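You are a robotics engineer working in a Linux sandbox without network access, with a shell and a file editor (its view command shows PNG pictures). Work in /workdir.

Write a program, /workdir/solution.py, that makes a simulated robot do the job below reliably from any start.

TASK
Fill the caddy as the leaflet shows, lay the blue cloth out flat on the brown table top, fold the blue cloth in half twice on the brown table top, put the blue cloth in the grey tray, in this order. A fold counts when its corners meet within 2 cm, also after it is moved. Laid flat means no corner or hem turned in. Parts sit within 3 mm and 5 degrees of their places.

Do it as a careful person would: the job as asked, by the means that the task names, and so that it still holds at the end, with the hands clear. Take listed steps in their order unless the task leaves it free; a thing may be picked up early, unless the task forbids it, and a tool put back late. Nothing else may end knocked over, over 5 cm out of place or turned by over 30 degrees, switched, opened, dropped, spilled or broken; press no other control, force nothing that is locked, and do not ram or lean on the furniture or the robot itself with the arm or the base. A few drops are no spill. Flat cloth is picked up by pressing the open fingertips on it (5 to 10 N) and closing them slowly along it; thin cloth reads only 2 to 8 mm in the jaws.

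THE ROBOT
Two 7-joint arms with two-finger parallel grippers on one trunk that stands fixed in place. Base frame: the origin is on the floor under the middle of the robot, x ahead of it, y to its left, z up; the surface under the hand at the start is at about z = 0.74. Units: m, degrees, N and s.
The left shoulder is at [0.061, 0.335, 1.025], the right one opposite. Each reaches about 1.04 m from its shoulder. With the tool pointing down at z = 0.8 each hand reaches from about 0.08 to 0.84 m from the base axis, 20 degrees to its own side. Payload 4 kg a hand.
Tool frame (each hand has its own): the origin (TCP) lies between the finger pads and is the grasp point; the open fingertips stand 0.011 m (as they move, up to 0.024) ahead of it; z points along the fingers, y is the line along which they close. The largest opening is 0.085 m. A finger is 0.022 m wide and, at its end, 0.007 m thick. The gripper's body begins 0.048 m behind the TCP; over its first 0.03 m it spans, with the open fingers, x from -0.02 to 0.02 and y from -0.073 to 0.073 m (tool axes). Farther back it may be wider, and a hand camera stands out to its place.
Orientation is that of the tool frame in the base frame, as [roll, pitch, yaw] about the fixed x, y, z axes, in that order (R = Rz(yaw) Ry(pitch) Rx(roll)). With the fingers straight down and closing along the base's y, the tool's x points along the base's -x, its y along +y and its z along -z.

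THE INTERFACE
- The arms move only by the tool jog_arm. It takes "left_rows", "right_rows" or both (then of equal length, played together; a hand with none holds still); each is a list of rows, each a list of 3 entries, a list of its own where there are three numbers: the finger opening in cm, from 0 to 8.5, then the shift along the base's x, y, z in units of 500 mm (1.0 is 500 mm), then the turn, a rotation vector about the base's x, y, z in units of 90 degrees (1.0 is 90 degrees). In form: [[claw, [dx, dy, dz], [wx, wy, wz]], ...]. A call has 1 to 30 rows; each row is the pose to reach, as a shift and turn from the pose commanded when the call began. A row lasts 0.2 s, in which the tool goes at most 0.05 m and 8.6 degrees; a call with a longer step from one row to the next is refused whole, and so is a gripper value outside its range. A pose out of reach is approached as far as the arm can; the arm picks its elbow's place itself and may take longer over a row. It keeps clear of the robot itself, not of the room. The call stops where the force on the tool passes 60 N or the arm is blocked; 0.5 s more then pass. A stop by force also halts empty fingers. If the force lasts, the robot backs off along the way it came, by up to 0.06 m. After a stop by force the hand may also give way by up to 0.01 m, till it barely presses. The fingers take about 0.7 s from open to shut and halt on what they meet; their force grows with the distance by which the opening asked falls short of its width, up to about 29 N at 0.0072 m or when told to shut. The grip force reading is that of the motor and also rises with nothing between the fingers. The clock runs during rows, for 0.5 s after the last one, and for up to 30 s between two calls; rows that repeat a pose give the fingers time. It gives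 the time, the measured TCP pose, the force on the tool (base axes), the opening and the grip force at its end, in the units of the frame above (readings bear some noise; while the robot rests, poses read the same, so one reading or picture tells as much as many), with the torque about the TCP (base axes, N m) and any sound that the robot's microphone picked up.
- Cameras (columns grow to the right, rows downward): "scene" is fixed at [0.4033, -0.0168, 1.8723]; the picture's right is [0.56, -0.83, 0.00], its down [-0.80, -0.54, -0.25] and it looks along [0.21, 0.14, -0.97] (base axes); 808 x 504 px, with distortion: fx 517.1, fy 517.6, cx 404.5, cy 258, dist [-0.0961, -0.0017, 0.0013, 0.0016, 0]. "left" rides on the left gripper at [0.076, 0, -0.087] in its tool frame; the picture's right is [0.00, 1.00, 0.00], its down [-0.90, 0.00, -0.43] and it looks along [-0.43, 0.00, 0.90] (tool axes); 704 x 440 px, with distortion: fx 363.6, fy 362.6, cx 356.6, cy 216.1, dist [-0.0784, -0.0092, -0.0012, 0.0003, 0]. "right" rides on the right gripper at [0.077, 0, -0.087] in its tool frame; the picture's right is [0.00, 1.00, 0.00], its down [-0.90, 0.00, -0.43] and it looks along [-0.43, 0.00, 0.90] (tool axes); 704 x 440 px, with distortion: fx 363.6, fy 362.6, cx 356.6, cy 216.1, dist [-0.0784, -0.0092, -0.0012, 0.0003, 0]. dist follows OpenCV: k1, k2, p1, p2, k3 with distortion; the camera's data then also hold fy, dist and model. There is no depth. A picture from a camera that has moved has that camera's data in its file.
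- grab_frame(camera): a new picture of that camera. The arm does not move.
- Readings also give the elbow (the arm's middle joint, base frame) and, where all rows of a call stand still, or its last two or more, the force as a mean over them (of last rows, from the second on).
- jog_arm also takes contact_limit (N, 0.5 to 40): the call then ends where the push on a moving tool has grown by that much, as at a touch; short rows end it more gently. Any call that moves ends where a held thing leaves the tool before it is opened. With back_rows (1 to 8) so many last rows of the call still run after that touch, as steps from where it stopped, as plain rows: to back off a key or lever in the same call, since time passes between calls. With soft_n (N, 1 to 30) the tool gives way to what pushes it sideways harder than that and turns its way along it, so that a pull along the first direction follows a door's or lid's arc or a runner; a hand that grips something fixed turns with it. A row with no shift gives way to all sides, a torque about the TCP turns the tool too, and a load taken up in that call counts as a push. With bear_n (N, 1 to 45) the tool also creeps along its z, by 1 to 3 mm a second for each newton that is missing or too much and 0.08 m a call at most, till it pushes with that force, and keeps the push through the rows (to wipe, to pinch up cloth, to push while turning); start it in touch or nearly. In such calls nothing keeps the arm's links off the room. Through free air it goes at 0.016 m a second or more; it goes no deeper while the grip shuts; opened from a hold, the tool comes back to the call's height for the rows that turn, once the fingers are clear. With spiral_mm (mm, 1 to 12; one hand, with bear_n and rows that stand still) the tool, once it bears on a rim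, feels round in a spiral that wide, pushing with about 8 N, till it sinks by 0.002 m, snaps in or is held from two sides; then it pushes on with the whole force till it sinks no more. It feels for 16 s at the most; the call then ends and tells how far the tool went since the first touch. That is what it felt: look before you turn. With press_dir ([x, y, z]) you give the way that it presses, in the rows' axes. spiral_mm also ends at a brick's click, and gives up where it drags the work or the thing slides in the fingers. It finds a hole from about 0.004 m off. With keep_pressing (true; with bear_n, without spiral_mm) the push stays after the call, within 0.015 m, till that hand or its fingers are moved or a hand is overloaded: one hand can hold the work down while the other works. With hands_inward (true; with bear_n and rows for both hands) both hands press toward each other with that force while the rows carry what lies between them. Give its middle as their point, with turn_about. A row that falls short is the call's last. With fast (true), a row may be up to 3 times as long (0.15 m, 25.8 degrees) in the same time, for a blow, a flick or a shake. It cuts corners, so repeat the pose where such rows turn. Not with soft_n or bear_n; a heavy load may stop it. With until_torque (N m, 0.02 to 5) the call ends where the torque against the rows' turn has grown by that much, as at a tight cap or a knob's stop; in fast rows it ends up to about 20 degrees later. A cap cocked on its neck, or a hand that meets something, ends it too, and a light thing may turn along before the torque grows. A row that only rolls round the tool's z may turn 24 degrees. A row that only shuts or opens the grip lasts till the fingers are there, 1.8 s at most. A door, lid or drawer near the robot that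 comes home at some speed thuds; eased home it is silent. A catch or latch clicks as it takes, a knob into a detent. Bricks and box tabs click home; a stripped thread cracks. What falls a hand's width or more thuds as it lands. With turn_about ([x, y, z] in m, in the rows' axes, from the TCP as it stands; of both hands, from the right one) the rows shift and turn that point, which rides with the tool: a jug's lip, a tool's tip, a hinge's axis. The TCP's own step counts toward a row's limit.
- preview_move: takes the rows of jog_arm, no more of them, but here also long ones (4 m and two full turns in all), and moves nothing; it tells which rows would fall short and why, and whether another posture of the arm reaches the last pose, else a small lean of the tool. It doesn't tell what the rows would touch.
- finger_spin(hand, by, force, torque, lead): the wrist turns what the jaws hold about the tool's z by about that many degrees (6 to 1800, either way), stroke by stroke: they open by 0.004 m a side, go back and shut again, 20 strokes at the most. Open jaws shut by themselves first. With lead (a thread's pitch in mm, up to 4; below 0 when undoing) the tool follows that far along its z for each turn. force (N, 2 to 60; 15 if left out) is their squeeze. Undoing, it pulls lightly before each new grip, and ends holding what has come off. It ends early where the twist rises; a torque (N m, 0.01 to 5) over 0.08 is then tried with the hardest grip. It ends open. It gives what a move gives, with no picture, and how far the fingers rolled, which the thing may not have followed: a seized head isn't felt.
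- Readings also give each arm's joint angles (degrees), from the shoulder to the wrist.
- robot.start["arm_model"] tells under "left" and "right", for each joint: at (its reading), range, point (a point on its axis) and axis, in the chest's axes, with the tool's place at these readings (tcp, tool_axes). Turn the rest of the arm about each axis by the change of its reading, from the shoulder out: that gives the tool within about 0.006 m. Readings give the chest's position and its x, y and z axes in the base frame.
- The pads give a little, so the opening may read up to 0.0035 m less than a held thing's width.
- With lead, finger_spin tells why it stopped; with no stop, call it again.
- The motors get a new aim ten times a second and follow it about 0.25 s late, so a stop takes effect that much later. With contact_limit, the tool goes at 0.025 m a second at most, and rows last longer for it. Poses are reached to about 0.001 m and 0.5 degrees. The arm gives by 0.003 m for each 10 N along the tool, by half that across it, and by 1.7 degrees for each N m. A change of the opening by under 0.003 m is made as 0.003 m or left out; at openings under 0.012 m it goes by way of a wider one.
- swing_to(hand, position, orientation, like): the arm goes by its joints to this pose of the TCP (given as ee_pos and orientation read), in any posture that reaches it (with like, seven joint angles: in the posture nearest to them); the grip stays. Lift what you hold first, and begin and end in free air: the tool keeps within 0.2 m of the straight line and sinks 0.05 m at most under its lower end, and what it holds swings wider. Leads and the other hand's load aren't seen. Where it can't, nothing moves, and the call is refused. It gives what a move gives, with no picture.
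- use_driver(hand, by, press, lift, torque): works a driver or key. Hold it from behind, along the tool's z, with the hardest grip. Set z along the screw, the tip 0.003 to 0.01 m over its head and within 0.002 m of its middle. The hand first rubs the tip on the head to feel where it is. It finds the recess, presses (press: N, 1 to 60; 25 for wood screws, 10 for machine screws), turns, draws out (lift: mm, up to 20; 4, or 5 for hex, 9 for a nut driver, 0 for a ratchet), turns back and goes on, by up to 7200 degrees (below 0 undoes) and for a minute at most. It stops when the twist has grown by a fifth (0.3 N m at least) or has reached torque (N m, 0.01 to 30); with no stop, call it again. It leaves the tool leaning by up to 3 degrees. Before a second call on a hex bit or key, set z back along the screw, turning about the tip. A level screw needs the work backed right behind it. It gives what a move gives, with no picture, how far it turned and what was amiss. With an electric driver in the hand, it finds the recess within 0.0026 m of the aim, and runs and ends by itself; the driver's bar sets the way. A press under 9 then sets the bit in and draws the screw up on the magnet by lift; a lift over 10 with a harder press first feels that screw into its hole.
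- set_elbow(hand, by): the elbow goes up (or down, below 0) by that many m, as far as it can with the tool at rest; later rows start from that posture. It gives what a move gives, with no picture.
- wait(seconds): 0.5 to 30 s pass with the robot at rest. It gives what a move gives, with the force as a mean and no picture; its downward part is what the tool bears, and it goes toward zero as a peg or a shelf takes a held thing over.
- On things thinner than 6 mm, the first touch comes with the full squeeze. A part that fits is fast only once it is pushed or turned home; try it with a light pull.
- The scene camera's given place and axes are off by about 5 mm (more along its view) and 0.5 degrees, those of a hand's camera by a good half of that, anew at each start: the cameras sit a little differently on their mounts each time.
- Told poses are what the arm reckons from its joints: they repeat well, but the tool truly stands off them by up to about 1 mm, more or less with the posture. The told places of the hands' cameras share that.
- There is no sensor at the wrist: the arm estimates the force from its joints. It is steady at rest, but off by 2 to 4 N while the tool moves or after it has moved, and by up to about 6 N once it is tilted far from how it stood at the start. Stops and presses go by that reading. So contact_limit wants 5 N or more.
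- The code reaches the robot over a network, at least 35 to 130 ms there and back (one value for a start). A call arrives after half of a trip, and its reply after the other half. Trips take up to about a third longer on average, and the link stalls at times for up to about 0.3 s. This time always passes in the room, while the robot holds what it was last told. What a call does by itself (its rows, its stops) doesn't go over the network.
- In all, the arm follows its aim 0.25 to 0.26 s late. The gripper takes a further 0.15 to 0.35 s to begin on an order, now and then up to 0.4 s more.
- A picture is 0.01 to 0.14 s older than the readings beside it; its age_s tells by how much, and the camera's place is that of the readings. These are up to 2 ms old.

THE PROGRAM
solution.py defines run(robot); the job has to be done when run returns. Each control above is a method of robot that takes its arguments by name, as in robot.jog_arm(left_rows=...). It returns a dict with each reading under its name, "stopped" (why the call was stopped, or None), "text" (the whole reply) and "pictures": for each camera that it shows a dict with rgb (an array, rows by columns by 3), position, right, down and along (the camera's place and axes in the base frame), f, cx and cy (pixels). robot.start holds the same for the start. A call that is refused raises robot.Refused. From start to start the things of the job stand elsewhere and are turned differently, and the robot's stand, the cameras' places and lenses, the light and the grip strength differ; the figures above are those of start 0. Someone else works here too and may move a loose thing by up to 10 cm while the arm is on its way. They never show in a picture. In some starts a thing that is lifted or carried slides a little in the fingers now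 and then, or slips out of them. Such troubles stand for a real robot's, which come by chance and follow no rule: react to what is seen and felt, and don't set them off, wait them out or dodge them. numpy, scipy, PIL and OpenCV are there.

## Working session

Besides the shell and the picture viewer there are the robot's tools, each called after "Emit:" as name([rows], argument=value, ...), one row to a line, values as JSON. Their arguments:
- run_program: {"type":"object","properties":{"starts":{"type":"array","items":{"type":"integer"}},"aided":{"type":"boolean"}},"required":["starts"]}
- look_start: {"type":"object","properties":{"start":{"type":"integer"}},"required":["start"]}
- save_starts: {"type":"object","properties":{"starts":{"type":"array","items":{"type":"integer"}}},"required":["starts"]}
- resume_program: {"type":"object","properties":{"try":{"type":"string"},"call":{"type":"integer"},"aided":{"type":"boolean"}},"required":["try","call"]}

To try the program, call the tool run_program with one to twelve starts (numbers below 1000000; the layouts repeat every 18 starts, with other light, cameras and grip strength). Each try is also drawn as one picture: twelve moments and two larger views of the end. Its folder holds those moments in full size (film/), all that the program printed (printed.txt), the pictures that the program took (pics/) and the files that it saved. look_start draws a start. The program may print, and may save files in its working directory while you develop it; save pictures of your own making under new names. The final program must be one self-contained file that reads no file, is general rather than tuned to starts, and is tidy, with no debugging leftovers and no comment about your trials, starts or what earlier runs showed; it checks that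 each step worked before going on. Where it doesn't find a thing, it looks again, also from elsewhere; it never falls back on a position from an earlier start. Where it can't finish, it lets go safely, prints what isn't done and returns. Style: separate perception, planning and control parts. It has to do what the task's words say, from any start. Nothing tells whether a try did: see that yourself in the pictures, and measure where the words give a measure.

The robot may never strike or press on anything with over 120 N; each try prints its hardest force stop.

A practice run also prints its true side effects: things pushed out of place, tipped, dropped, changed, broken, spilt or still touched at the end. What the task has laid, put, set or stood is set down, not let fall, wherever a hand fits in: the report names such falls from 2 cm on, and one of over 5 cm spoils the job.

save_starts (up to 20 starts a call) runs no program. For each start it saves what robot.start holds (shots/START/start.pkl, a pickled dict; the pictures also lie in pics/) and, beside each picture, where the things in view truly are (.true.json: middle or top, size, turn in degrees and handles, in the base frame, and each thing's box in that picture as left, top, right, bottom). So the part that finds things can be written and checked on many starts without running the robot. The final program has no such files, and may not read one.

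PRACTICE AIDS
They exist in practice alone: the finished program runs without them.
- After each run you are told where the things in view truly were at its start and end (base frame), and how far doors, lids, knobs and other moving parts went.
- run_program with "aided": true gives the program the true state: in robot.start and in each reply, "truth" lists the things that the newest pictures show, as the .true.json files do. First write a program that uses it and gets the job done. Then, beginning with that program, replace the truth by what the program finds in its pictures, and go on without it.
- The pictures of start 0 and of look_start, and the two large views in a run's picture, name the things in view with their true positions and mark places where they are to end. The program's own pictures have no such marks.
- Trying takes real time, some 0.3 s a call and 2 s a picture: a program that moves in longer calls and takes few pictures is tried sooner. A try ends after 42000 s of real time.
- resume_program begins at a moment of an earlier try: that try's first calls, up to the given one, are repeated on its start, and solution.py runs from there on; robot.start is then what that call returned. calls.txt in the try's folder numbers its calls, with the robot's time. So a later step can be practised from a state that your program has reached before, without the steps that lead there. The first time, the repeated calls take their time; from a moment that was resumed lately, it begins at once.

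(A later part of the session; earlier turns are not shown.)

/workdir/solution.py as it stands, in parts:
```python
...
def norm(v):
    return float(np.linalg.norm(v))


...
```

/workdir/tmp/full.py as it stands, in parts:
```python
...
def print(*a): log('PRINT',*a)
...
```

```bash
cd /workdir; md5sum solution.py; ls runs/058_start114; cat > dev/end.py <<'E'
# end.py: paste-free evaluation from hand-copied end corners
import numpy as np, itertools
E={114:[[0.612,-0.086,0.749],[0.615,-0.092,0.75],[0.618,-0.097,0.753],[0.611,-0.087,0.745]],
115:[[0.321,-0.171,0.745],[0.325,-0.177,0.755],[0.334,-0.176,0.749],[0.33,-0.18,0.749]],
116:[[0.429,-0.07,0.748],[0.433,-0.074,0.751],[0.432,-0.08,0.751],[0.431,-0.075,0.747]],
117:[[0.489,-0.246,0.751],[0.492,-0.253,0.75],[0.491,-0.259,0.75],[0.489,-0.248,0.745]],
118:[[0.462,-0.073,0.745],[0.469,-0.081,0.761],[0.473,-0.077,0.759],[0.468,-0.085,0.758]],
119:[[0.597,-0.295,0.745],[0.6,-0.303,0.755],[0.614,-0.296,0.753],[0.607,-0.307,0.756]],
120:[[0.506,-0.113,0.748],[0.505,-0.125,0.752],[0.51,-0.117,0.753],[0.506,-0.116,0.748]],
121:[[0.529,-0.159,0.748],[0.537,-0.166,0.752],[0.532,-0.169,0.751],[0.528,-0.158,0.745]],
122:[[0.476,-0.142,0.746],[0.473,-0.143,0.754],[0.475,-0.143,0.754],[0.468,-0.156,0.75]],
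123:[[0.578,-0.106,0.745],[0.578,-0.108,0.746],[0.59,-0.109,0.749],[0.586,-0.123,0.759]],
124:[[0.537,-0.031,0.746],[0.543,-0.032,0.747],[0.545,-0.039,0.751],[0.537,-0.036,0.745]],
125:[[0.39,-0.113,0.746],[0.397,-0.121,0.748],[0.39,-0.125,0.753],[0.389,-0.114,0.745]]}
for s,c in E.items():
    c=np.array(c)*1e3; print(s,'3D %.1f'%max(np.linalg.norm(a-b) for a,b in itertools.combinations(c,2)),'level %.1f'%max(np.linalg.norm((a-b)[:2]) for a,b in itertools.combinations(c,2)),'from mean %.1f'%np.linalg.norm(c-c.mean(0),axis=1).max())
# caddy: x,y,yaw, then the four parts
K={114:[.583,.381,85,.576,.308,.58,.355,.584,.4,.588,.452],115:[.609,.381,165,.681,.362,.633,.375,.591,.386,.54,.398],116:[.697,.301,84,.689,.228,.694,.276,.699,.32,.704,.372],
117:[.478,.105,-3,.404,.11,.452,.108,.496,.105,.549,.102],118:[.656,.417,35,.595,.375,.635,.403,.67,.428,.713,.459],119:[.578,.443,157,.646,.414,.601,.433,.561,.449,.512,.47],
120:[.628,.286,-119,.663,.35,.639,.309,.619,.27,.593,.223],121:[.671,.329,-104,.689,.4,.677,.353,.667,.311,.654,.259],122:[.592,.449,-98,.603,.523,.596,.476,.59,.431,.583,.379],
123:[.607,.244,81,.595,.172,.602,.218,.609,.263,.617,.314],124:[.645,.338,32,.582,.299,.622,.324,.659,.347,.705,.376],125:[.591,.311,84,.583,.238,.589,.286,.593,.329,.599,.381]}
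for s,k in K.items():
    u=np.array([np.cos(np.radians(k[2])),np.sin(np.radians(k[2]))]); P=np.array(k[3:]).reshape(4,2)-k[:2]
    print(s,np.round(np.linalg.norm(P-np.outer([-.074,-.0262,.0176,.0703],u),axis=1)*1e3,1))
E
python3 dev/end.py
```

```text
bb165d80e6cb68810212d52257d8e6c5  solution.py
calls.txt
film
film.png
pics
printed.txt
solution.py
114 3D 14.6 level 12.5 from mean 8.5
115 3D 14.5 level 13.9 from mean 9.4
116 3D 10.9 level 10.4 from mean 5.6
117 3D 13.2 level 13.2 from mean 7.6
118 3D 19.2 level 13.4 from mean 13.7
119 3D 19.1 level 17.0 from mean 11.7
120 3D 12.7 level 12.0 from mean 7.7
121 3D 13.9 level 12.0 from mean 7.3
122 3D 16.6 level 16.1 from mean 11.2
123 3D 23.4 level 18.8 from mean 15.1
124 3D 12.4 level 11.3 from mean 7.4
125 3D 13.9 level 12.0 from mean 8.5
114 [0.9 0.7 1.6 1.5]
115 [0.5 1.5 1.1 1.6]
116 [0.7 1.1 1.5 1.1]
117 [1.1 1.6 1.  1. ]
118 [0.6 1.1 1.  1.8]
119 [0.1 1.1 1.2 1.4]
120 [1.1 1.7 0.8 1.8]
121 [0.8 1.5 1.  1.8]
122 [1.  1.1 0.7 0.9]
123 [1.2 0.9 1.8 1.1]
124 [0.3 0.8 1.  0.8]
125 [0.7 1.3 0.5 0.7]
```

```bash
cd /workdir; md5sum solution.py; ls runs/058_start114; ls runs/058_start114/pics | head -100; cat dev/lib.py; cat dev/m.py
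```

```text
bb165d80e6cb68810212d52257d8e6c5  solution.py
calls.txt
film
film.png
pics
printed.txt
solution.py
000_left.json
000_left.png
000_right.json
000_right.png
000_scene.json
000_scene.png
003_left.json
003_left.png
005_right.json
005_right.png
007_left.json
007_left.png
008_right.json
008_right.png
010_left.json
010_left.png
011_right.json
011_right.png
016_left.json
016_left.png
021_left.json
021_left.png
028_left.json
028_left.png
030_left.json
030_left.png
035_left.json
035_left.png
042_left.json
042_left.png
045_left.json
045_left.png
050_left.json
050_left.png
057_left.json
057_left.png
059_left.json
059_left.png
064_left.json
064_left.png
072_left.json
072_left.png
074_left.json
074_left.png
075_right.json
075_right.png
078_left.json
078_left.png
079_right.json
079_right.png
081_left.json
081_left.png
082_right.json
082_right.png
087_right.json
087_right.png
091_right.json
091_right.png
102_right.json
102_right.png
105_right.json
105_right.png
108_left.json
108_left.png
109_right.json
109_right.png
128_left.json
128_left.png
129_right.json
129_right.png
146_left.json
146_left.png
147_right.json
147_right.png
162_left.json
162_left.png
163_right.json
163_right.png
165_left.json
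165_left.png
166_right.json
166_right.png
168_left.json
168_left.png
169_right.json
169_right.png
176_left.json
176_left.png
177_right.json
177_right.png
197_left.json
197_left.png
198_right.json
198_right.png
202_right.json
202_right.png
206_right.json
206_right.png
216_right.json
216_right.png
import glob,pickle,sys,os
for _f in sorted(glob.glob('/workdir/src/[0-5]*.py')): exec(compile(open(_f).read(),_f,'exec'))
def load(f):
    p,T,R=pickle.load(open(f,'rb')); return p,T,R
def rpose(R,h): return pose_of(R[h+'_ee_pos'],Rotation.from_euler('xyz',R[h+'_orientation'],degrees=True),-180)
S12=[1,2,3,4,5,7,8,9,10,13,14,17]
import re,json
def mounts(d):
    M={h:np.zeros(6) for h in HANDS}
    for l in open(d+'/log.txt'):
        m=re.match(r'mount (\w+) \[(.*)\]',l)
        if m: M[m[1]]=np.array(m[2].split(),float)/1000
    if int(os.path.basename(d)[:3])<=17:
        if d not in _MC:
            _MC[d]={}
            for h in HANDS:
                L=[load(f) for f in sorted(glob.glob(d+f'/p*{h[0]}_dev_survey.pkl'))[:3]]; _MC[d][h]=find_mount([l[0] for l in L],rpose(L[-1][2],h),L[-1][2][h+'_opening'])
        return _MC[d]
    return M
_MC={}
def vw(f):
    p,T,R=load(f); h='left' if os.path.basename(f)[4]=='l' else 'right'; return View(p,mounts(os.path.dirname(f))[h],R[h+'_opening']),T,R
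D18=[f'runs/016_start{s}' for s in(1,3,7,9,10,14)]+[f'runs/017_start{s}' for s in(18,20,22,23,24,26,29,30,31,33,34,35)]
def survey(d):
    L=[vw(f) for f in sorted(glob.glob(d+'/p*survey.pkl'))[:6]]; return [l[0] for l in L],L[-1][1]
np.set_printoptions(precision=2,suppress=True,linewidth=170)
# m.py out cols scale files...
exec(open('/workdir/dev/lib.py').read()); sys.path.insert(0,'dev'); import vis
ims=[]
for f in sys.argv[4:]:
    im=np.ascontiguousarray(load(f)[0]['rgb'][...,::-1]) if f.endswith('pkl') else cv2.imread(f)
    im=cv2.resize(im,None,fx=float(sys.argv[3]),fy=float(sys.argv[3]),interpolation=cv2.INTER_AREA); cv2.putText(im,'/'.join(f.split('/')[-2:])[9:-4],(2,12),0,.4,(0,255,255),1); ims.append(im)
cv2.imwrite(sys.argv[1],vis.grid(ims,int(sys.argv[2])))
```

```bash
cd /workdir; cat src/86_cloth_job.py src/90_run.py
```

```text
# ---------------------------------------------------------------- the job: the cloth

class ClothHands:
    """The single moves with the cloth: looking at it, pinching it up, laying it and letting it go."""

    def __init__(self, arms, eyes, area, whereabouts):
        self.arms, self.eyes, self.area = arms, eyes, area
        self.whereabouts = np.asarray(whereabouts, float)

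    def look(self):
        cloth = None
        for _ in range(4):
            self.arms.travel(cloth_view_poses(self.whereabouts), OPEN, over=0.9)
            cloth = find_cloth([self.eyes.look(h) for h in HANDS], self.whereabouts)
            self.whereabouts = cloth.middle if cloth else self.eyes.search("cloth", lambda seen: find_heap(seen, TABLE_GRID))
            if cloth and cloth.whole:
                break
        if cloth is None:
            raise Trouble("the cloth is not to be seen")
        return cloth

    def tip_heights(self, cloth):
        """How high each corner stands, as the hand on its side sees it from two places close above."""
        views = []
        for ahead in (0.06, -0.06):
            self.arms.travel(cloth_view_poses(cloth.middle + [ahead, 0], 0.9), OPEN, over=0.9)
            views.append({h: self.eyes.look(h) for h in HANDS})
        return [tip_height([pair[hand_for(corner)] for pair in views], corner) for corner in cloth.corners]

    def held(self):
        return [h for h in HANDS if self.arms.jaws[h] == 0 and self.arms.opening(h) > 0.0011]

    def span(self):
        return self.arms.pose("left").xy - self.arms.pose("right").xy

    def come_down(self, poses, jaws):
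        self.arms.travel(RESTING | {h: p.at_height(0.81) for h, p in poses.items()}, jaws, over=0.89)
        self.arms.follow({h: [p.shifted(0.004 * UP)] for h, p in poses.items()}, step=0.015)

    def slide(self, poses, slides):
        """Presses the shut fingertips on the cloth and draws it along."""
        self.come_down(poses, 0.0)
        self.arms.bear(slides, np.zeros(6), 4.0)
        self.arms.rise(poses, 0.03)

    def uncurl(self, hand, stroke):
        """Brushes a corner outward, then bends it back against its crease."""
        self.come_down({hand: stroke[0]}, 3.6)
        self.arms.follow({hand: stroke[1:]}, step=0.01)
        self.arms.bear({hand: np.zeros(2)}, np.linspace(3.6, 2.0, 5), 8.0)
        self.arms.rise([hand], 0.04)

    def closing_slides(self, hold):
        return {h: -SIDE[h] * hold.slack * unit(self.span()) for h in hold.pinches}

    def take(self, hold):
        """Presses the open fingertips on the cloth and closes them along it. Returns the hands that have it."""
        self.come_down(hold.pinches, hold.jaws)
        self.arms.bear(self.closing_slides(hold), np.linspace(hold.jaws, 0, round(hold.jaws) + 1), hold.push)
        self.arms.follow({h: [self.arms.pose(h).shifted(z * UP) for z in (0.001, 0.002, 0.003, 0.014)] for h in hold.pinches})
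        return self.held()

    def smooth_out(self, slides, jaws=4.0):
        """Sets the pinches down and draws them flat by opening the fingers on them."""
        self.arms.follow({h: [self.arms.pose(h).at_height(TOUCH + 0.004)] for h in slides}, step=0.012)
        self.arms.bear(slides, np.linspace(0, jaws, 4), 5.0)
        self.arms.rise(slides, 0.05)

    def undo(self, hold, onward=0.0):
        self.smooth_out({h: onward * direction(hold.way) - slide for h, slide in self.closing_slides(hold).items()}, hold.jaws)

    def release(self, hands, jaws=1.8):
        self.arms.set_jaws(hands, jaws)
        self.arms.rise(hands, 0.05)

    def lift(self, hold, middle, z, width):
        paths = carrying_path(hold, {h: self.arms.pose(h) for h in hold.pinches}, middle, width, z)
        if self.arms.follow(paths):
            self.check_grip(hold)
            self.arms.go({h: path[-1:] for h, path in paths.items()})

    def check_grip(self, hold):
        if len(self.held()) < len(hold.pinches):
            raise Trouble("it slipped out of the fingers")

    def stretch(self, most=0.43):
        """Draws the hands apart till the cloth between them is taut. Returns their spacing, eased."""
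        room = (most - norm(self.span())) / 2 * unit(self.span())
        goals = {h: self.arms.pose(h).shifted(SIDE[h] * room) for h in HANDS}
        self.arms.follow({h: [turned_pose(h, goal.pos, goal.yaw)] for h, goal in goals.items()}, step=0.003, contact_limit=5)
        return norm(self.span()) - 0.006

    def lay(self, hold, stations, width, behind):
        """Draws the cloth through the stations, till its middle lies so far behind the hands."""
        self.check_grip(hold)
        self.arms.follow(paths_through(hold, stations[:1], width), step=0.03)
        self.check_grip(hold)
        self.arms.go(paths_through(hold, stations[1:], width), step=0.025)
        self.whereabouts = stations[-1][0] - behind * direction(hold.way)

    def set_down(self):
        """After a mishap: lays what is still held toward the middle of the work area."""
        holding = self.held()
        for hand in set(HANDS) - set(holding):
            self.arms.follow({hand: [self.arms.pose(hand).at_height(max(0.9, self.arms.pose(hand).pos[2])), RESTING[hand]]})
        if holding:
            self.whereabouts = self.area.middle(CLOTH)
            along = 0.08 * direction(90 * SIDE[holding[0]] if len(holding) == 1 else 0)
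            for goal, z in ((self.whereabouts - along, self.arms.pose(holding[0]).pos[2]), (self.whereabouts + along, TOUCH + 0.012)):
                poses = {h: self.arms.pose(h) for h in holding}
                shift = goal - np.mean([pose.xy for pose in poses.values()], 0)
                self.arms.follow({h: [turned_pose(h, at(pose.xy + shift, z), pose.yaw)] for h, pose in poses.items()}, step=0.025)
            self.release(holding, 4.0)


class Spreading:
    """Brings the cloth from any state to lying flat and square."""

    PASSES = 26

    def __init__(self, hands, posts):
        self.hands, self.area, self.posts = hands, hands.area, posts
        self.passes = iter(range(self.PASSES))
        self.let_go, self.missed, self.poor = [], [], 0

    def lay_flat(self):
        curl, self.let_go = 0.0, []
        for _ in self.passes:
            cloth = self.hands.look()
            try:
                if lies_open(cloth):
                    cloth = self.square_up(self.turn_out(cloth), curl)
                    if lies_flat(cloth, curl):
                        return cloth
                    curl, self.let_go = min(curl + 0.001, 0.004), []
                self.hang_anew(cloth)
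            except Trouble as trouble:
                print(f"cloth: {trouble}; looking again")
                self.hands.set_down()
        return None

    def turn_out(self, cloth):
        """Flattens the corners that stand up or are turned in on top."""
        curled = [corner for corner, z in zip(cloth.corners, self.hands.tip_heights(cloth))
                  if corner.gap < 0.028 and z > (0.0045 if corner.gap > 0.009 else 0.0095)]
        for corner in curled:
            self.hands.uncurl(hand_for(corner), uncurling_stroke(corner, self.posts))
        return self.hands.look() if curled else cloth

    def square_up(self, cloth, curl):
        """Pulls on the shorter diagonal till both are taut and equal. That is of no use while a corner is turned in."""
        for _ in range(5):
            short = max(cloth.diagonals.max(), math.sqrt(2) * CLOTH - 0.003) - cloth.diagonals.min()
            if short < 0.007 or not lies_open(cloth) or cloth.worst_gap > 0.0115 + curl:
                break
            cloth = self.pull(cloth, np.argmin(cloth.diagonals), 0.0035 + short / 2.9)
        return cloth

    def pull(self, cloth, diagonal, by):
        self.hands.slide(*plan_pull([corner.xy for corner in cloth.corners[diagonal::2]], min(by, 0.028), self.posts))
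        return self.hands.look()

    def hang_anew(self, cloth):
        self.poor = self.poor + 1 if cloth.share < 0.5 else 0
        hold = plan_spreading(cloth, self.posts, self.let_go, self.missed) if self.poor % 5 < 4 else None
        self.hang(hold or plan_trailing(cloth, self.posts, self.let_go, self.missed))

    def hang(self, hold):
        if hold is None:
            raise Trouble("no corner of it can be taken")
        got = self.hands.take(hold)
        if len(got) < len(hold.pinches):
            self.missed += [pinch.xy for h, pinch in hold.pinches.items() if h not in got]
            self.poor = max(0, self.poor - 1)
            self.hands.undo(hold)
            return
        (self.hang_and_lay if len(got) == 2 else self.draw_out)(hold)
        self.let_go, self.missed = [self.hands.arms.pose(h).xy for h in got], []

    def take_off(self, tray):
        """Draws the cloth off the tray, if it lies over it."""
        for _ in range(3):
            cloth = self.hands.look()
            if not lies_over(cloth, tray):
                return
            self.hang(plan_trailing(cloth, self.posts, [], self.missed))

    def hang_and_lay(self, hold):
        width = max(0.185, norm(self.hands.span()) - 0.006)
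        self.hands.lift(hold, self.area.middle(CLOTH + 0.05), TOUCH + FULL_DROP + 0.02, width)
        width, way = self.hands.stretch(), direction(hold.way)
        drop, ahead = (FULL_DROP, 0.13) if width < CLOTH - 0.015 else (0.19, 0.04)
        end = self.area.middle(width + 0.07) + ahead * way
        stations = draping_stations(end, hold.way, drop) if hold.way else edge_stations(end, self.area.edge, drop)
        self.hands.lay(hold, backing_in(stations, hold.way), width, ahead)
        self.hands.undo(hold, BACKING + 0.008)

    def draw_out(self, hold):
        stations = draping_stations(np.array([self.area.middle(CLOTH)[0], self.area.left - 0.075]), hold.way, 0.36)
        self.hands.lift(hold, *stations[0], 0.0)
        self.hands.lay(hold, stations, 0.0, 0.16)
        self.hands.smooth_out({"right": 0.015 * direction(hold.way)})


class Folding:
    """Folds the flat cloth twice and puts it in the tray."""

    BITES = ((0.023, 3.8), (0.021, 3.8), (0.025, 3.8), (0.027, 4.4))      # how far inside the corner, and the jaws

    def __init__(self, hands, tray, place):
        self.hands, self.arms, self.tray, self.place = hands, hands.arms, tray, place

    def fold_twice(self, cloth, within):
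        self.fold_once(cloth)
        other_end = self.arms.pose("left").xy
        self.hands.release(["left"])
        self.arms.travel({"left": RESTING["left"]}, OPEN, over=0.95)
        self.arms.go({"right": swinging_path(self.arms.pose("right"), other_end)}, step=0.025)
        self.hands.release(["right"])
        self.hands.whereabouts = other_end - [0.05, 0.06]
        cloth = self.hands.look()
        if not lies_folded(cloth, within):
            raise Trouble("its corners don't meet")
        return cloth

    def fold_once(self, cloth):
        """Lifts the cloth along its middle and lays it down doubled. The hands keep the fold's ends."""
        hold = self.take_middle(cloth)
        width = norm(self.hands.span())
        stations = edge_stations(self.place, self.hands.area.edge, HALF_DROP)
        self.hands.lift(hold, np.array([cloth.middle[0], stations[0][0][1]]), stations[0][1], width)
        self.hands.lay(hold, stations, width, 0.05)

    def take_middle(self, cloth):
        """Pinches the middles of two hems, till each hand has a tight ridge."""
        for aside in (0, 0.004, -0.004):
            hold = plan_first_fold(self.hands.look() if aside else cloth, aside)
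            if len(self.hands.take(hold)) == 2 and max(map(self.arms.opening, HANDS)) < 0.006:
                return hold
            self.hands.undo(hold)
        raise Trouble("it can't be pinched up")

    def into_tray(self, cloth):
        self.tray.slide_to(plan_loading(cloth))
        cloth = self.hands.look()
        for inset, jaws in self.BITES:
            self.draw_in(plan_carrying(cloth, inset, jaws))
            cloth = self.hands.look()
            if not lies_folded(cloth, 0.022):
                raise Trouble("its corners came apart")
            if lies_in(cloth, self.tray.place):
                return
        raise Trouble("it can't be drawn into the tray")

    def draw_in(self, hold):
        if self.hands.take(hold):
            stations = loading_stations(self.arms.pose("right").xy, self.tray.place, hold.way)
            stopped = self.arms.follow(paths_through(hold, stations, 0.0), step=0.025)
            self.hands.whereabouts = self.arms.pose("right").xy - 0.08 * direction(hold.way)
            if stopped:
                return self.hands.release(["right"], hold.jaws)
        self.hands.undo(hold)


# ---------------------------------------------------------------- the job

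STEPS = ("fill the caddy", "lay the cloth flat", "fold it twice", "put it in the tray")


class Job:
    """Works through the steps, and counts each once it is seen to be done."""

    def __init__(self, arms):
        self.arms, self.eyes, self.done = arms, Eyes(arms), 0

    def do(self):
        caddy = CaddyWork(self.arms, self.eyes)
        self.arms.unwind([h for h in HANDS if self.arms.is_wound(h)])
        views = self.eyes.survey()
        self.arms.travel({"right": RESTING["right"]})
        caddy.fill(views)
        self.done = 1
        views = self.eyes.survey()
        tray = TrayWork(self.arms, self.eyes, views)
        heap = self.eyes.search("cloth", lambda seen: find_heap(seen, TABLE_GRID), views=views)
        layout = self.find_room(views, caddy, tray, heap)
        hands = ClothHands(self.arms, self.eyes, layout.area, heap)
        self.do_cloth(hands, tray, layout)
        tray.slide_to(tray.home)
        hands.whereabouts = tray.place.xy
        if not lies_in(hands.look(), tray.place):
            raise Trouble("the cloth has left the tray")
        self.done = 4

    def find_room(self, views, caddy, tray, heap):
        """The layout of the work. Glare can pass for a thing in the way, so a narrow one is looked at from elsewhere."""
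        for attempt in range(len(SURVEYS)):
            views = views + (self.eyes.survey(attempt=attempt) if attempt else [])
            layout = plan_layout(views, caddy.caddy, caddy.posts(), tray.place, find_cloth(views, heap))
            if layout.area.left - layout.area.right > CLOTH + 0.21:
                break
        return layout

    def do_cloth(self, hands, tray, layout):
        """Spreads, folds and stows the cloth, and begins anew if the folds turn out badly."""
        spreading, folding = Spreading(hands, layout.posts), Folding(hands, tray, layout.fold_place)
        for attempt, within in enumerate((0.0108, 0.0108, 0.012, 0.013, 0.014)):
            self.done = 1
            try:
                if attempt:
                    spreading.take_off(tray.place)
                tray.slide_to(layout.parking)
                cloth = spreading.lay_flat()
                if cloth is None:
                    break
                self.done = 2
                cloth = folding.fold_twice(cloth, within)
                self.done = 3
                return folding.into_tray(cloth)
            except Trouble as trouble:
                print(f"cloth: {trouble}; beginning anew")
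                hands.set_down()
        tray.slide_to(tray.home)
        raise Trouble("the cloth does not come to lie as it should")


def run(robot):
    arms = Arms(robot)
    job = Job(arms)
    try:
        job.do()
    except (Trouble, robot.Refused) as trouble:
        print(f"not done: {', '.join(STEPS[job.done:])} ({trouble})")
        arms.let_go()
    arms.follow({h: [within_reach(h, arms.pose(h).at_height(1.0))] for h in HANDS})
```

```bash
cd /workdir; sed -n 100,220p runs/058_start114/calls.txt | cut -c1-170; cat runs/058_start114/pics/108_left.json; cat src/26_cloth.py
```

```text
100 148.1 s jog_arm
101 149.8 s jog_arm
102 151.0 s jog_arm
103 154.1 s jog_arm
104 156.4 s jog_arm
105 156.5 s grab_frame
106 156.5 s grab_frame
107 160.9 s jog_arm
108 162.1 s jog_arm
109 164.6 s jog_arm
110 165.9 s jog_arm
111 171.0 s jog_arm
112 172.9 s jog_arm
113 175.0 s jog_arm
114 180.5 s jog_arm
115 181.2 s jog_arm
116 183.0 s jog_arm
117 184.2 s jog_arm
118 187.7 s jog_arm
119 189.3 s jog_arm
120 189.4 s grab_frame
121 189.4 s grab_frame
122 193.5 s jog_arm
123 194.6 s jog_arm
124 197.8 s jog_arm
125 199.6 s jog_arm
126 202.6 s jog_arm
127 204.0 s jog_arm
128 206.2 s jog_arm
129 211.1 s jog_arm
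130 211.9 s jog_arm
131 213.6 s jog_arm
132 214.8 s jog_arm
133 217.4 s jog_arm
134 217.5 s grab_frame
135 217.6 s grab_frame
136 219.7 s jog_arm
137 219.7 s grab_frame
138 219.8 s grab_frame
139 221.5 s jog_arm
140 221.6 s grab_frame
141 221.6 s grab_frame
142 226.1 s jog_arm
143 227.2 s jog_arm
144 229.4 s jog_arm
145 230.3 s jog_arm
146 233.5 s jog_arm
147 233.5 s grab_frame
148 233.6 s grab_frame
149 237.3 s jog_arm
150 238.5 s jog_arm
151 240.3 s jog_arm
152 247.9 s jog_arm
153 249.2 s jog_arm
154 252.3 s jog_arm
155 254.3 s jog_arm
156 258.0 s jog_arm
157 259.2 s jog_arm
158 260.3 s jog_arm
159 263.2 s jog_arm
160 268.9 s jog_arm
161 269.9 s jog_arm
162 271.0 s jog_arm
163 272.2 s jog_arm
164 274.3 s jog_arm
165 274.4 s grab_frame
166 274.4 s grab_frame
167 276.5 s jog_arm
168 280.4 s jog_arm
169 281.5 s jog_arm
170 281.5 s grab_frame
171 284.5 s jog_arm
172 285.5 s jog_arm
173 285.6 s grab_frame
174 289.0 s jog_arm
175 291.4 s jog_arm
176 293.2 s jog_arm
177 295.3 s jog_arm
178 296.4 s jog_arm
179 297.4 s jog_arm
180 300.9 s jog_arm
181 301.9 s jog_arm
182 302.0 s grab_frame
183 305.1 s jog_arm
184 306.1 s jog_arm
185 306.1 s grab_frame
186 308.5 s jog_arm
187 308.6 s grab_frame
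188 308.6 s grab_frame
189 312.1 s jog_arm
190 313.3 s jog_arm
191 321.1 s jog_arm
192 322.4 s jog_arm
193 326.1 s jog_arm
194 326.9 s jog_arm
195 329.4 s jog_arm
196 330.6 s jog_arm
197 333.3 s jog_arm
198 333.4 s grab_frame
199 333.4 s grab_frame
200 336.0 s jog_arm
201 339.7 s jog_arm
202 342.9 s jog_arm
203 342.9 s grab_frame
204 342.9 s grab_frame
205 346.6 s jog_arm
206 347.7 s jog_arm
207 355.5 s jog_arm
208 356.8 s jog_arm
209 363.2 s jog_arm
210 363.9 s jog_arm
211 369.5 s jog_arm
212 370.2 s jog_arm
213 372.0 s jog_arm
214 373.1 s jog_arm
215 376.6 s jog_arm
216 377.6 s jog_arm
217 377.6 s grab_frame
218 377.7 s grab_frame
219 380.6 s jog_arm
220 383.9 s jog_arm
{"position": [0.5868, 0.3302, 1.1457], "right": [1.0, 0.0005, -0.0013], "down": [0.0009, -0.9029, 0.4298], "along": [-0.001, -0.4298, -0.9029], "f": 363.6, "cx": 356.6, "cy": 216.1, "fy": 362.6, "dist": [-0.0784, -0.0092, -0.0012, 0.0003, 0], "model": "radial", "age_s": 0.047}# ---------------------------------------------------------------- perception: the cloth

def cloth_pixels(view, sheen=5):
    """1 on cloth: on what is blue, and on the grey sheen within so many pixels of it."""
    red, blue = (cv2.GaussianBlur(view.rgb[..., k], (0, 0), 0.7) for k in (0, 2))
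    tint = (blue - red) / (blue + red + 24)
    blue = (tint > 0.24) & (view.rgb[..., 1] > 1.15 * view.rgb[..., 0])
    blue = ndimage.binary_opening(blue, iterations=1)
    blue = ndimage.binary_dilation(blue, iterations=sheen, mask=tint > 0.05)
    return ndimage.binary_fill_holes(blue).astype(np.float32)


@dataclass(frozen=True, eq=False)
class Tip:
    """A corner of the cloth's outline, the way into the cloth from it and the angle there. Its sides would meet
    in point, which lies gap outside the outline. It is clean where two straight stretches meet in it."""
    xy: np.ndarray
    inward: np.ndarray
    angle: float
    point: np.ndarray = None
    gap: float = 0.0
    clean: bool = False


class Cloth:
    """The cloth's outline from above, counter-clockwise in steps of a millimetre."""

    def __init__(self, outline, whole):
        self.outline, self.whole = outline, whole
        moments = cv2.moments(outline.astype(np.float32) * 1000)
        self.share = abs(moments["m00"]) / 1e6 / CLOTH ** 2
        self.middle = np.array([moments["m10"], moments["m01"]]) / moments["m00"] / 1000

    def nearest(self, xy):
        return int(np.argmin(np.linalg.norm(self.outline - xy, axis=1)))

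    def edge_near(self, xy):
        return self.outline[self.nearest(xy)]

    def depth(self, xy):
        """How far inside the outline this point lies."""
        return cv2.pointPolygonTest(self.outline.astype(np.float32) * 1000, tuple(1000 * np.asarray(xy)), True) / 1000

    def swerve(self, a, b):
        """How far the outline strays from the straight line between two of its corners."""
        return max(abs(self.depth(xy)) for xy in np.linspace(a, b, 16)[2:-2])

    def wedges(self, span):
        ahead, behind = (np.roll(self.outline, k, 0) - self.outline for k in (-span, span))
        first = np.arctan2(ahead[:, 1], ahead[:, 0])
        angle = (np.arctan2(behind[:, 1], behind[:, 0]) - first) % (2 * np.pi)
        return np.degrees(angle), np.degrees(first + angle / 2)

    def meeting(self, index, start, end):
        """The tip made by the stretches of outline from start to end mm on either side of this place."""
        points, ways, crooked = [], [], 0.0
        for side in (1, -1):
            stretch = self.outline.take(index + side * np.arange(start, end), 0, mode="wrap")
            way, point = cv2.fitLine(np.float32(stretch * 1000), cv2.DIST_HUBER, 1.5, 0.01, 0.001).reshape(2, 2).astype(float)
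            points.append(point / 1000)
            ways.append(way * np.sign(way @ (stretch[-1] - stretch[0])))
            crooked = max(crooked, np.percentile(np.abs((stretch - points[-1]) @ leftward(way)), 90))
        xy = points[0] + ways[0] * np.linalg.lstsq(np.column_stack([ways[0], -ways[1]]), points[1] - points[0], rcond=None)[0][0]
        angle = (bearing(ways[1]) - bearing(ways[0])) % 360
        clean = crooked < 0.0035 and 65 < angle < 115 and norm(xy - self.outline[index]) < 0.025
        return Tip(self.outline[index], direction(bearing(ways[0]) + angle / 2), angle, xy, -self.depth(xy), clean)

    @cached_property
    def tips(self):
        (near, _), (wide, inward) = self.wedges(12), self.wedges(28)
        angle = (near + wide) / 2
        tips = []
        for i in np.flatnonzero((angle == ndimage.minimum_filter1d(angle, 31, mode="wrap")) & (angle < 148)):
            tip = self.meeting(i, 20, 75)
            tips.append(tip if tip.clean and self.share > HEAPED else Tip(self.outline[i], direction(inward[i]), angle[i]))
        return tips

    @cached_property
    def corners(self):
        """The four corners of a cloth that lies about square, counter-clockwise."""
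        turn = cv2.minAreaRect(self.outline.astype(np.float32) * 1000)[2] % 90
        return [self.meeting(int(np.argmax(self.outline @ direction(turn + 45 + 90 * k))), 35, 100) for k in range(4)]

    @cached_property
    def sides(self):
        """The corners' places in pairs, one pair for each side."""
        return [(self.corners[k].xy, self.corners[(k + 1) % 4].xy) for k in range(4)]

    @cached_property
    def lengths(self):
        return np.array([norm(b - a) for a, b in self.sides])

    @cached_property
    def diagonals(self):
        return np.array([norm(self.corners[k].xy - self.corners[k + 2].xy) for k in (0, 1)])

    @cached_property
    def worst_gap(self):
        return max(corner.gap for corner in self.corners)

    @cached_property
    def worst_swerve(self):
        return max(self.swerve(*side) for side in self.sides)

    def corner_toward(self, angle):
        return max(self.corners, key=lambda corner: corner.xy @ direction(angle))

    def side_toward(self, angle):
        """The ends of the side that faces this way."""
        return max(self.sides, key=lambda side: unit(sum(side) / 2 - self.middle) @ direction(angle))


def lies_open(cloth):
    """Whether the outline is about the whole square, wrinkles and crumpled corners aside."""
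    return cloth.share > 0.85 and cloth.lengths.min() > CLOTH - 0.04 and all(abs(c.angle - 90) < 30 for c in cloth.corners)


def lies_flat(cloth, curl):
    """Whether the outline is the whole square, with no corner or hem turned in. curl allows for a tip that stands up."""
    return (cloth.share > 0.95 and cloth.lengths.min() > CLOTH - 0.013 - curl and np.ptp(cloth.diagonals) < 0.01 + curl
            and cloth.worst_gap < 0.0095 + curl and cloth.worst_swerve < 0.011 + curl)


def lies_folded(cloth, within):
    """Whether the outline is that of the square folded twice. A layer that is out of place shows
    as a side that is too long or short, a cut corner or a step, by about two thirds of its shift."""
    return (abs(cloth.share - 0.27) < 0.05 and np.abs(cloth.lengths - CLOTH / 2).max() < 0.7 * within
            and cloth.worst_gap < within and cloth.worst_swerve < 0.9 * within)


def lies_in(cloth, tray):
    return np.abs(tray.local(cloth.outline)).max() < TRAY / 2 + 0.003


def lies_over(cloth, tray):
    return np.abs(tray.local(cloth.outline)).max(1).min() < TRAY / 2


def tip_height(views, corner):
    """How high this corner's tip stands, from how it shifts against the table between two views."""
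    grid = Grid(corner.xy - 0.035, corner.xy + 0.035, 0.0005)
    spots, slants = [], []
    for view in views:
        xy = grid.xy[view.seen(cloth_pixels(view), grid.level(TABLE)) > 0.5]
        if not len(xy):
            return 0.0
        spots.append(xy[xy @ corner.inward < (xy @ corner.inward).min() + 0.003].mean(0))
        slants.append((spots[-1] - view.origin[:2]) / (view.origin[2] - TABLE))
    apart = slants[0] - slants[1]
    return (spots[0] - spots[1]) @ apart / (apart @ apart)


def find_heap(views, grid):
    """The middle of the broadest blue patch, or None if none is broad enough to be the cloth."""
    blue = mean_of(np.array([view.seen(cloth_pixels(view), grid.level(TABLE + 0.01)) for view in views])) > 0.6
    breadth = ndimage.distance_transform_edt(blue) * grid.pitch
    labels, _ = ndimage.label(blue)
    return grid.xy[labels == labels.ravel()[np.argmax(breadth)]].mean(0) if breadth.max() > 0.034 else None


def find_cloth(views, near, reach=0.27):
    """The cloth round this place, as far as all views agree on it at some height."""
    grid = Grid(np.subtract(near, reach), np.add(near, reach), 0.001)
    images = [cloth_pixels(view) for view in views]
    covered = np.zeros(grid.shape, bool)
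    for z in TABLE + np.array([0.002, 0.007, 0.012, 0.018, 0.025, 0.033]):
        seen = np.array([view.seen(image, grid.level(z)) for view, image in zip(views, images)])
        if z < TABLE + 0.005:
            unseen = np.isnan(seen).all(0)
            covered |= (seen >= 0.5).any(0) & ~(seen < 0.5).any(0)
        else:
            covered |= ((seen >= 0.5).sum(0) >= 2) & ~(seen < 0.5).any(0)
    covered = largest_patch(covered)
    if covered.sum() * grid.pitch ** 2 < 0.004:
        return None
    whole = not (ndimage.binary_dilation(covered, iterations=3) & ~ndimage.binary_erosion(~unseen)).any()
    return Cloth(grid.outline(covered), whole)
```

```bash
cd /workdir; md5sum solution.py; for s in 114 115 116 117 118 119 120 121 122 123 124 125; do echo $s $(ls runs/058_start$s/pics/*.png | xargs -n1 basename | sed 's/.png//; s/_left/L/; s/_right/R/' | tail -22); done; cat src/20_view.py
```

```text
bb165d80e6cb68810212d52257d8e6c5  solution.py
114 473L 474R 476L 477R 479L 480R 499L 500R 504R 507R 516R 519R 521L 522R 533L 534R 538R 541R 550R 553R 556L 557R
115 391L 392R 400L 401R 407L 408R 426L 427R 431R 435R 444R 447R 449L 450R 461L 462R 466R 469R 479R 482R 484L 485R
116 211L 212R 219L 220R 226L 227R 247L 248R 252R 255R 265R 268R 270L 271R 283L 284R 288R 291R 301R 304R 306L 307R
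117 381L 382R 389L 390R 396L 397R 415L 416R 421R 424R 433R 436R 439L 440R 450L 451R 456R 459R 468R 471R 473L 474R
118 322L 323R 330L 331R 337L 338R 356L 357R 362R 365R 374R 378R 380L 381R 391L 392R 397R 400R 409R 412R 414L 415R
119 254L 255R 257L 258R 265L 266R 285L 286R 290R 293R 303R 306R 308L 309R 320L 321R 326R 329R 338R 342R 344L 345R
120 183L 184R 186L 187R 189L 190R 210L 211R 215R 219R 229R 232R 234L 235R 246L 247R 252R 255R 265R 268R 270L 271R
121 325L 326R 332L 333R 340L 341R 359L 360R 364R 367R 377R 380R 382L 383R 394L 395R 399R 402R 412R 415R 417L 418R
122 468L 469R 471L 472R 474L 475R 493L 494R 498R 501R 511R 514R 516L 517R 527L 528R 532R 536R 545R 548R 550L 551R
123 310L 311R 313L 314R 323L 324R 343L 344R 348R 351R 361R 364R 366L 367R 378L 379R 383R 386R 396R 399R 401L 402R
124 144L 145R 148L 149R 156L 157R 177L 178R 182R 186R 196R 199R 201L 202R 213L 214R 219R 222R 232R 235R 237L 238R
125 186L 187R 189L 190R 196L 197R 217L 218R 222R 226R 236R 239R 241L 242R 253L 254R 258R 261R 271R 274R 276L 277R
# ---------------------------------------------------------------- perception: cameras

class View:
    """A picture and its camera. mount corrects the told place: a shift and a turn in the camera's axes."""

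    def __init__(self, picture, mount=(0.0,) * 6, opening=OPEN / 100):
        told = np.array([picture["right"], picture["down"], picture["along"]], float)
        self.origin = np.asarray(picture["position"], float) + np.asarray(mount[:3]) @ told
        self.axes = cv2.Rodrigues(np.asarray(mount[3:], float))[0] @ told
        self.matrix = np.array([[picture["f"], 0, picture["cx"]], [0, picture["fy"], picture["cy"]], [0, 0, 1.0]])
        self.distortion = np.asarray(picture["dist"], float)
        self.picture, self.opening = picture, opening

    @cached_property
    def rgb(self):
        return np.asarray(self.picture["rgb"], np.float32)

    @cached_property
    def gripper(self):
        """The pixels that the hand's own fingers may cover."""
        wide = np.array([(0.3, 0.11), (0.46, 0.11), (0.72, 0.38), (1.1, 0.4), (1.1, 0.7), (0.41, 0.7), (0.28, 0.32)])
        shut = np.array([(-0.01, 0.04), (0.11, 0.04), (0.24, 0.22), (0.85, 0.45), (0.85, 0.7), (-0.01, 0.7), (-0.01, 0.3)])
        finger = shut + (wide - shut) * self.opening / (OPEN / 100)
        mask = np.zeros(self.rgb.shape[:2], np.uint8)
        for side in (-1, 1):
            cv2.fillPoly(mask, [np.int32(finger * [side, 1] * self.matrix[0, 0] + self.matrix[:2, 2])], 1)
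        return mask > 0

    @cached_property
    def tones(self):
        """Lightness, redness and yellowness against the brown of the table, which fills most of a picture."""
        red, green, blue = np.log(cv2.GaussianBlur(self.rgb, (0, 0), 0.8) + 4).transpose(2, 0, 1)
        tones = np.dstack([green, red - green, green - blue])
        brown = (red > green) & (red < green + 0.3) & (green > blue) & ~self.gripper
        return tones - np.median(tones[brown if brown.any() else ~self.gripper], 0)

    def project(self, points):
        local = (np.asarray(points, float) - self.origin) @ self.axes.T
        depth = np.maximum(local[..., 2], 1e-3)
        x, y = local[..., 0] / depth, local[..., 1] / depth
        r2 = x * x + y * y
        k1, k2, p1, p2, k3 = self.distortion
        radial = 1 + r2 * (k1 + r2 * (k2 + r2 * k3))
        u = (x * radial + 2 * p1 * x * y + p2 * (r2 + 2 * x * x)) * self.matrix[0, 0] + self.matrix[0, 2]
        v = (y * radial + 2 * p2 * x * y + p1 * (r2 + 2 * y * y)) * self.matrix[1, 1] + self.matrix[1, 2]
        return np.where((r2 < 2.2)[..., None], np.stack([u, v], -1), -1000.0)

    def rays(self, pixels):
        pixels = np.asarray(pixels, float)
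        flat = cv2.undistortPoints(pixels.reshape(-1, 1, 2), self.matrix, self.distortion).reshape(pixels.shape)
        return np.concatenate([flat, np.ones(flat.shape[:-1] + (1,))], -1) @ self.axes

    def on_level(self, pixels, z):
        rays = self.rays(pixels)
        return self.origin + rays * ((z - self.origin[2]) / rays[..., 2:])

    def shows(self, points, border=3):
        pixels = self.project(points)
        rows, columns = self.picture["rgb"].shape[:2]
        return np.all((pixels > border) & (pixels < [columns - 1 - border, rows - 1 - border]), -1)

    def sample(self, image, points, outside=0.0):
        return read_pixels(image, self.project(points), outside)

    def seen(self, image, points):
        """As sample, with nan where the picture ends or the fingers are in the way."""
        return self.sample(np.where(self.gripper, np.nan, image).astype(np.float32), points, np.nan)


def read_pixels(image, pixels, outside=0.0):
    """The image at these (column, row) places."""
    places = np.asarray(pixels, np.float32)
    table = places.reshape(-1, places.shape[-2], 2)
    values = cv2.remap(image, table[..., 0], table[..., 1], cv2.INTER_LINEAR, borderValue=(outside,) * 4)
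    return values.reshape(places.shape[:-1] + image.shape[2:])


class Grid:
    """A level raster whose rows run along x and whose columns run along y."""

    def __init__(self, low, high, pitch):
        self.low, self.pitch = np.array(low, float), pitch
        self.xy = np.stack(np.meshgrid(*(np.arange(a, b, pitch) for a, b in zip(low, high)), indexing="ij"), -1)
        self.shape = self.xy.shape[:2]

    def level(self, z):
        return np.dstack([self.xy, np.full(self.shape, z)])

    def outline(self, mask):
        """The mask's outer edge, counter-clockwise in steps of one pitch."""
        contour = max(cv2.findContours(mask.astype(np.uint8), cv2.RETR_EXTERNAL, cv2.CHAIN_APPROX_NONE)[0], key=len)
        ring = ndimage.gaussian_filter1d(contour[:, 0, ::-1].astype(float), 1.2, axis=0, mode="wrap")
        if cv2.contourArea(ring.astype(np.float32), oriented=True) < 0:
            ring = ring[::-1]
        ring = np.vstack([ring, ring[:1]])
        length = np.r_[0, np.cumsum(np.linalg.norm(np.diff(ring, axis=0), axis=1))]
        even = np.column_stack([np.interp(np.arange(length[-1]), length, ring[:, k]) for k in (0, 1)])
        return self.low + even * self.pitch


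def largest_patch(mask):
    labels, count = ndimage.label(mask)
    return labels == 1 + np.argmax(np.bincount(labels.ravel())[1:]) if count else mask


def edges_near(image, pixels, normals, reach):
    """Along each normal, where a grey image rises or a colour image changes most steeply, and how steeply."""
    steps = np.arange(-reach - 1, reach + 1.01, 0.25)
    profile = read_pixels(image, pixels[:, None] + steps[None, :, None] * normals[:, None], np.nan)
    slope = np.nan_to_num(ndimage.gaussian_filter1d(profile, 3, axis=1, order=1, mode="nearest")) * 4
    if slope.ndim == 3:
        slope = np.linalg.norm(slope, axis=2)
    best = 4 + np.argmax(slope[:, 4:-4], 1)
    rows = np.arange(len(pixels))
    before, peak, after = (slope[rows, best + k] for k in (-2, 0, 2))
    fine = np.clip(0.25 * (before - after) / np.minimum(before - 2 * peak + after, -1e-9), -0.5, 0.5)
    return pixels + (steps[best] + fine)[:, None] * normals, peak


def fit_edges(views, images, model, start, spread, reaches):
    """Moves a model till its edges lie on those of the views' images, which are nan where something is in the way.
    model(values, view) gives points on its edges and the edges' directions; spread is how far the values
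    may be off. Returns the values and the share of the points in sight that found their edge."""
    start, spread = np.asarray(start, float), np.asarray(spread, float)
    steps, share = np.zeros(len(start)), 0.0
    for reach in reaches:
        matches, sought = [], 0
        for view, image in zip(views, images):
            points, tangents = model(start + steps * spread, view)
            pixels = view.project(points)
            normals = (view.project(points + 0.001 * tangents) - pixels)[:, ::-1] * [1, -1]
            normals /= np.maximum(np.linalg.norm(normals, axis=1, keepdims=True), 1e-9)
            found, steepness = edges_near(image, pixels, normals, reach)
            in_sight = view.shows(points, 6) & ~np.isnan(read_pixels(image, pixels)[:, 0])
            clear = in_sight & (steepness > 0.22)
            matches.append((view, clear, found[clear], normals[clear]))
            sought += in_sight.sum()
        if sum(match[1].sum() for match in matches) < 16:
            return start, 0.0

        def misfit(trial):
            return np.concatenate([np.sum((view.project(model(start + trial * spread, view)[0][clear]) - found) * normals, 1)
                                   for view, clear, found, normals in matches] + [0.5 * trial])

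        fit = least_squares(misfit, steps, loss="cauchy", f_scale=max(0.7, reach / 5), max_nfev=12)
        steps, share = fit.x, np.sum(np.abs(fit.fun[:-len(start)]) < 1.2) / sought
    return start + steps * spread, float(share)


def edge_image(view, hidden=False):
    return np.where((view.gripper | hidden)[..., None], np.float32(np.nan), np.sqrt(view.rgb + 8))


def box_edges(size, count, corner=0.008):
    """Points along a rectangle's sides, short of its corners, and the sides' directions."""
    points, tangents = [], []
    for along in (0, 1):
        for step, side in itertools.product(np.linspace(-1, 1, count[along]), (-1, 1)):
            points.append(np.roll([step * (size[along] / 2 - corner), side * size[1 - along] / 2], along))
            tangents.append(np.roll([1.0, 0.0], along))
    return np.array(points), np.array(tangents)


def fit_flat(views, images, edges, z, guess):
    """A level outline at the height z, fitted from a guess, and how well it fits."""
    def model(values, _):
        placed = Placed(values[:2], values[2])
        return at(placed.point(edges[0]), z), at(placed.way(edges[1]), 0)

    values, share = fit_edges(views, images, model, [*guess.xy, guess.yaw], [0.005, 0.005, 3], (9, 4, 2))
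    return Placed(values[:2], float(values[2])), share


def mean_of(layers):
    """The mean over the first axis of what is not nan, and 0 where all is."""
    return np.nansum(layers, 0) / np.maximum(np.sum(~np.isnan(layers), 0), 1)


def best_match(grid, evidence, pattern, reach, yaws):
    """The score, place and yaw at which a pattern fits a raster of values from -1 to 1 best.
    pattern(x, y) is 1 where they should be high, -1 where low and 0 elsewhere."""
    steps = np.arange(-round(reach / grid.pitch), round(reach / grid.pitch) + 1) * grid.pitch
    around = np.stack(np.meshgrid(steps, steps, indexing="ij"), -1)
    best = (-math.inf, None, None)
    for yaw in yaws:
        kernel = pattern(around @ direction(yaw), around @ direction(yaw + 90))
        kernel = np.where(kernel > 0, 0.5 / np.sum(kernel > 0), kernel * 0.5 / np.sum(kernel < 0))
        score = cv2.filter2D(np.float32(evidence), -1, np.float32(kernel), borderType=cv2.BORDER_CONSTANT)
        cell = np.unravel_index(np.argmax(score), score.shape)
        best = max(best, (float(score[cell]), grid.xy[cell], float(yaw)), key=lambda option: option[0])
    return best


def pad_edges(opening):
    """The straight pieces of a wide open hand's outline as its camera sees them: for each finger,
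    (one end, other end, the way off the pad) in the tool frame. The pads' corners are rounded."""
    edges = []
    for side in (-1, 1):
        y, inward = side * opening / 2, [0, -side, 0]
        edges += [([-0.006, y, 0.0108], [0.005, y, 0.0108], inward),
                  ([-0.0114, y, -0.019], [-0.0114, y, 0.004], inward),
                  ([0.0098, y + side * 0.0008, 0.0084], [0.0098, y + side * 0.0024, 0.0084], [1, 0, 0])]
    return np.array(edges, float)


def find_mount(pictures, pose, opening):
    """How a hand's camera really sits, from its own open fingers. pose belongs to the last picture."""
    light = np.max([np.asarray(p["rgb"], np.float32).mean(2) for p in pictures], 0)
    edges = pad_edges(opening) @ pose.rotation.as_matrix().T
    points = pose.pos + np.linspace(edges[:, 0], edges[:, 1], 10, axis=1)
    told = View(pictures[-1])
    pixels = told.project(points)
    normals = np.array([leftward(unit(edge[-1] - edge[0])) for edge in pixels])
    off_pad = told.project(points[:, 0] + 0.001 * edges[:, 2]) - pixels[:, 0]
    normals = np.repeat(normals * np.sign(np.sum(normals * off_pad, 1))[:, None], 10, 0)
    points, pixels = points.reshape(-1, 3), pixels.reshape(-1, 2)

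    shifts = np.stack(np.meshgrid(np.arange(-36, 37), np.arange(-36, 37)), -1).reshape(-1, 1, 2)
    for finger in (slice(0, 30), slice(30, 60)):
        places, apart = pixels[finger] + shifts, 1.5 * normals[finger]
        contrast = np.log((read_pixels(light, places + apart) + 10) / (read_pixels(light, places - apart, 255) + 10))
        pixels[finger] += shifts[np.argmax(np.minimum(contrast, 0.8).sum(1))]

    mount, spread = np.zeros(6), np.repeat([0.003, 0.003], 3)
    for reach in (3, 2, 1.5):
        found, _ = edges_near(light, pixels, normals, reach)

        def misfit(trial):
            across = np.sum((View(pictures[-1], trial * spread).project(points) - found) * normals, 1)
            return np.concatenate([across / 1.2, trial])

        fit = least_squares(misfit, mount / spread, loss="soft_l1")
        mount = fit.x * spread
        pixels = View(pictures[-1], mount).project(points)
    return mount if np.percentile(np.abs(fit.fun[:-6]), 75) < 1.1 else None
```

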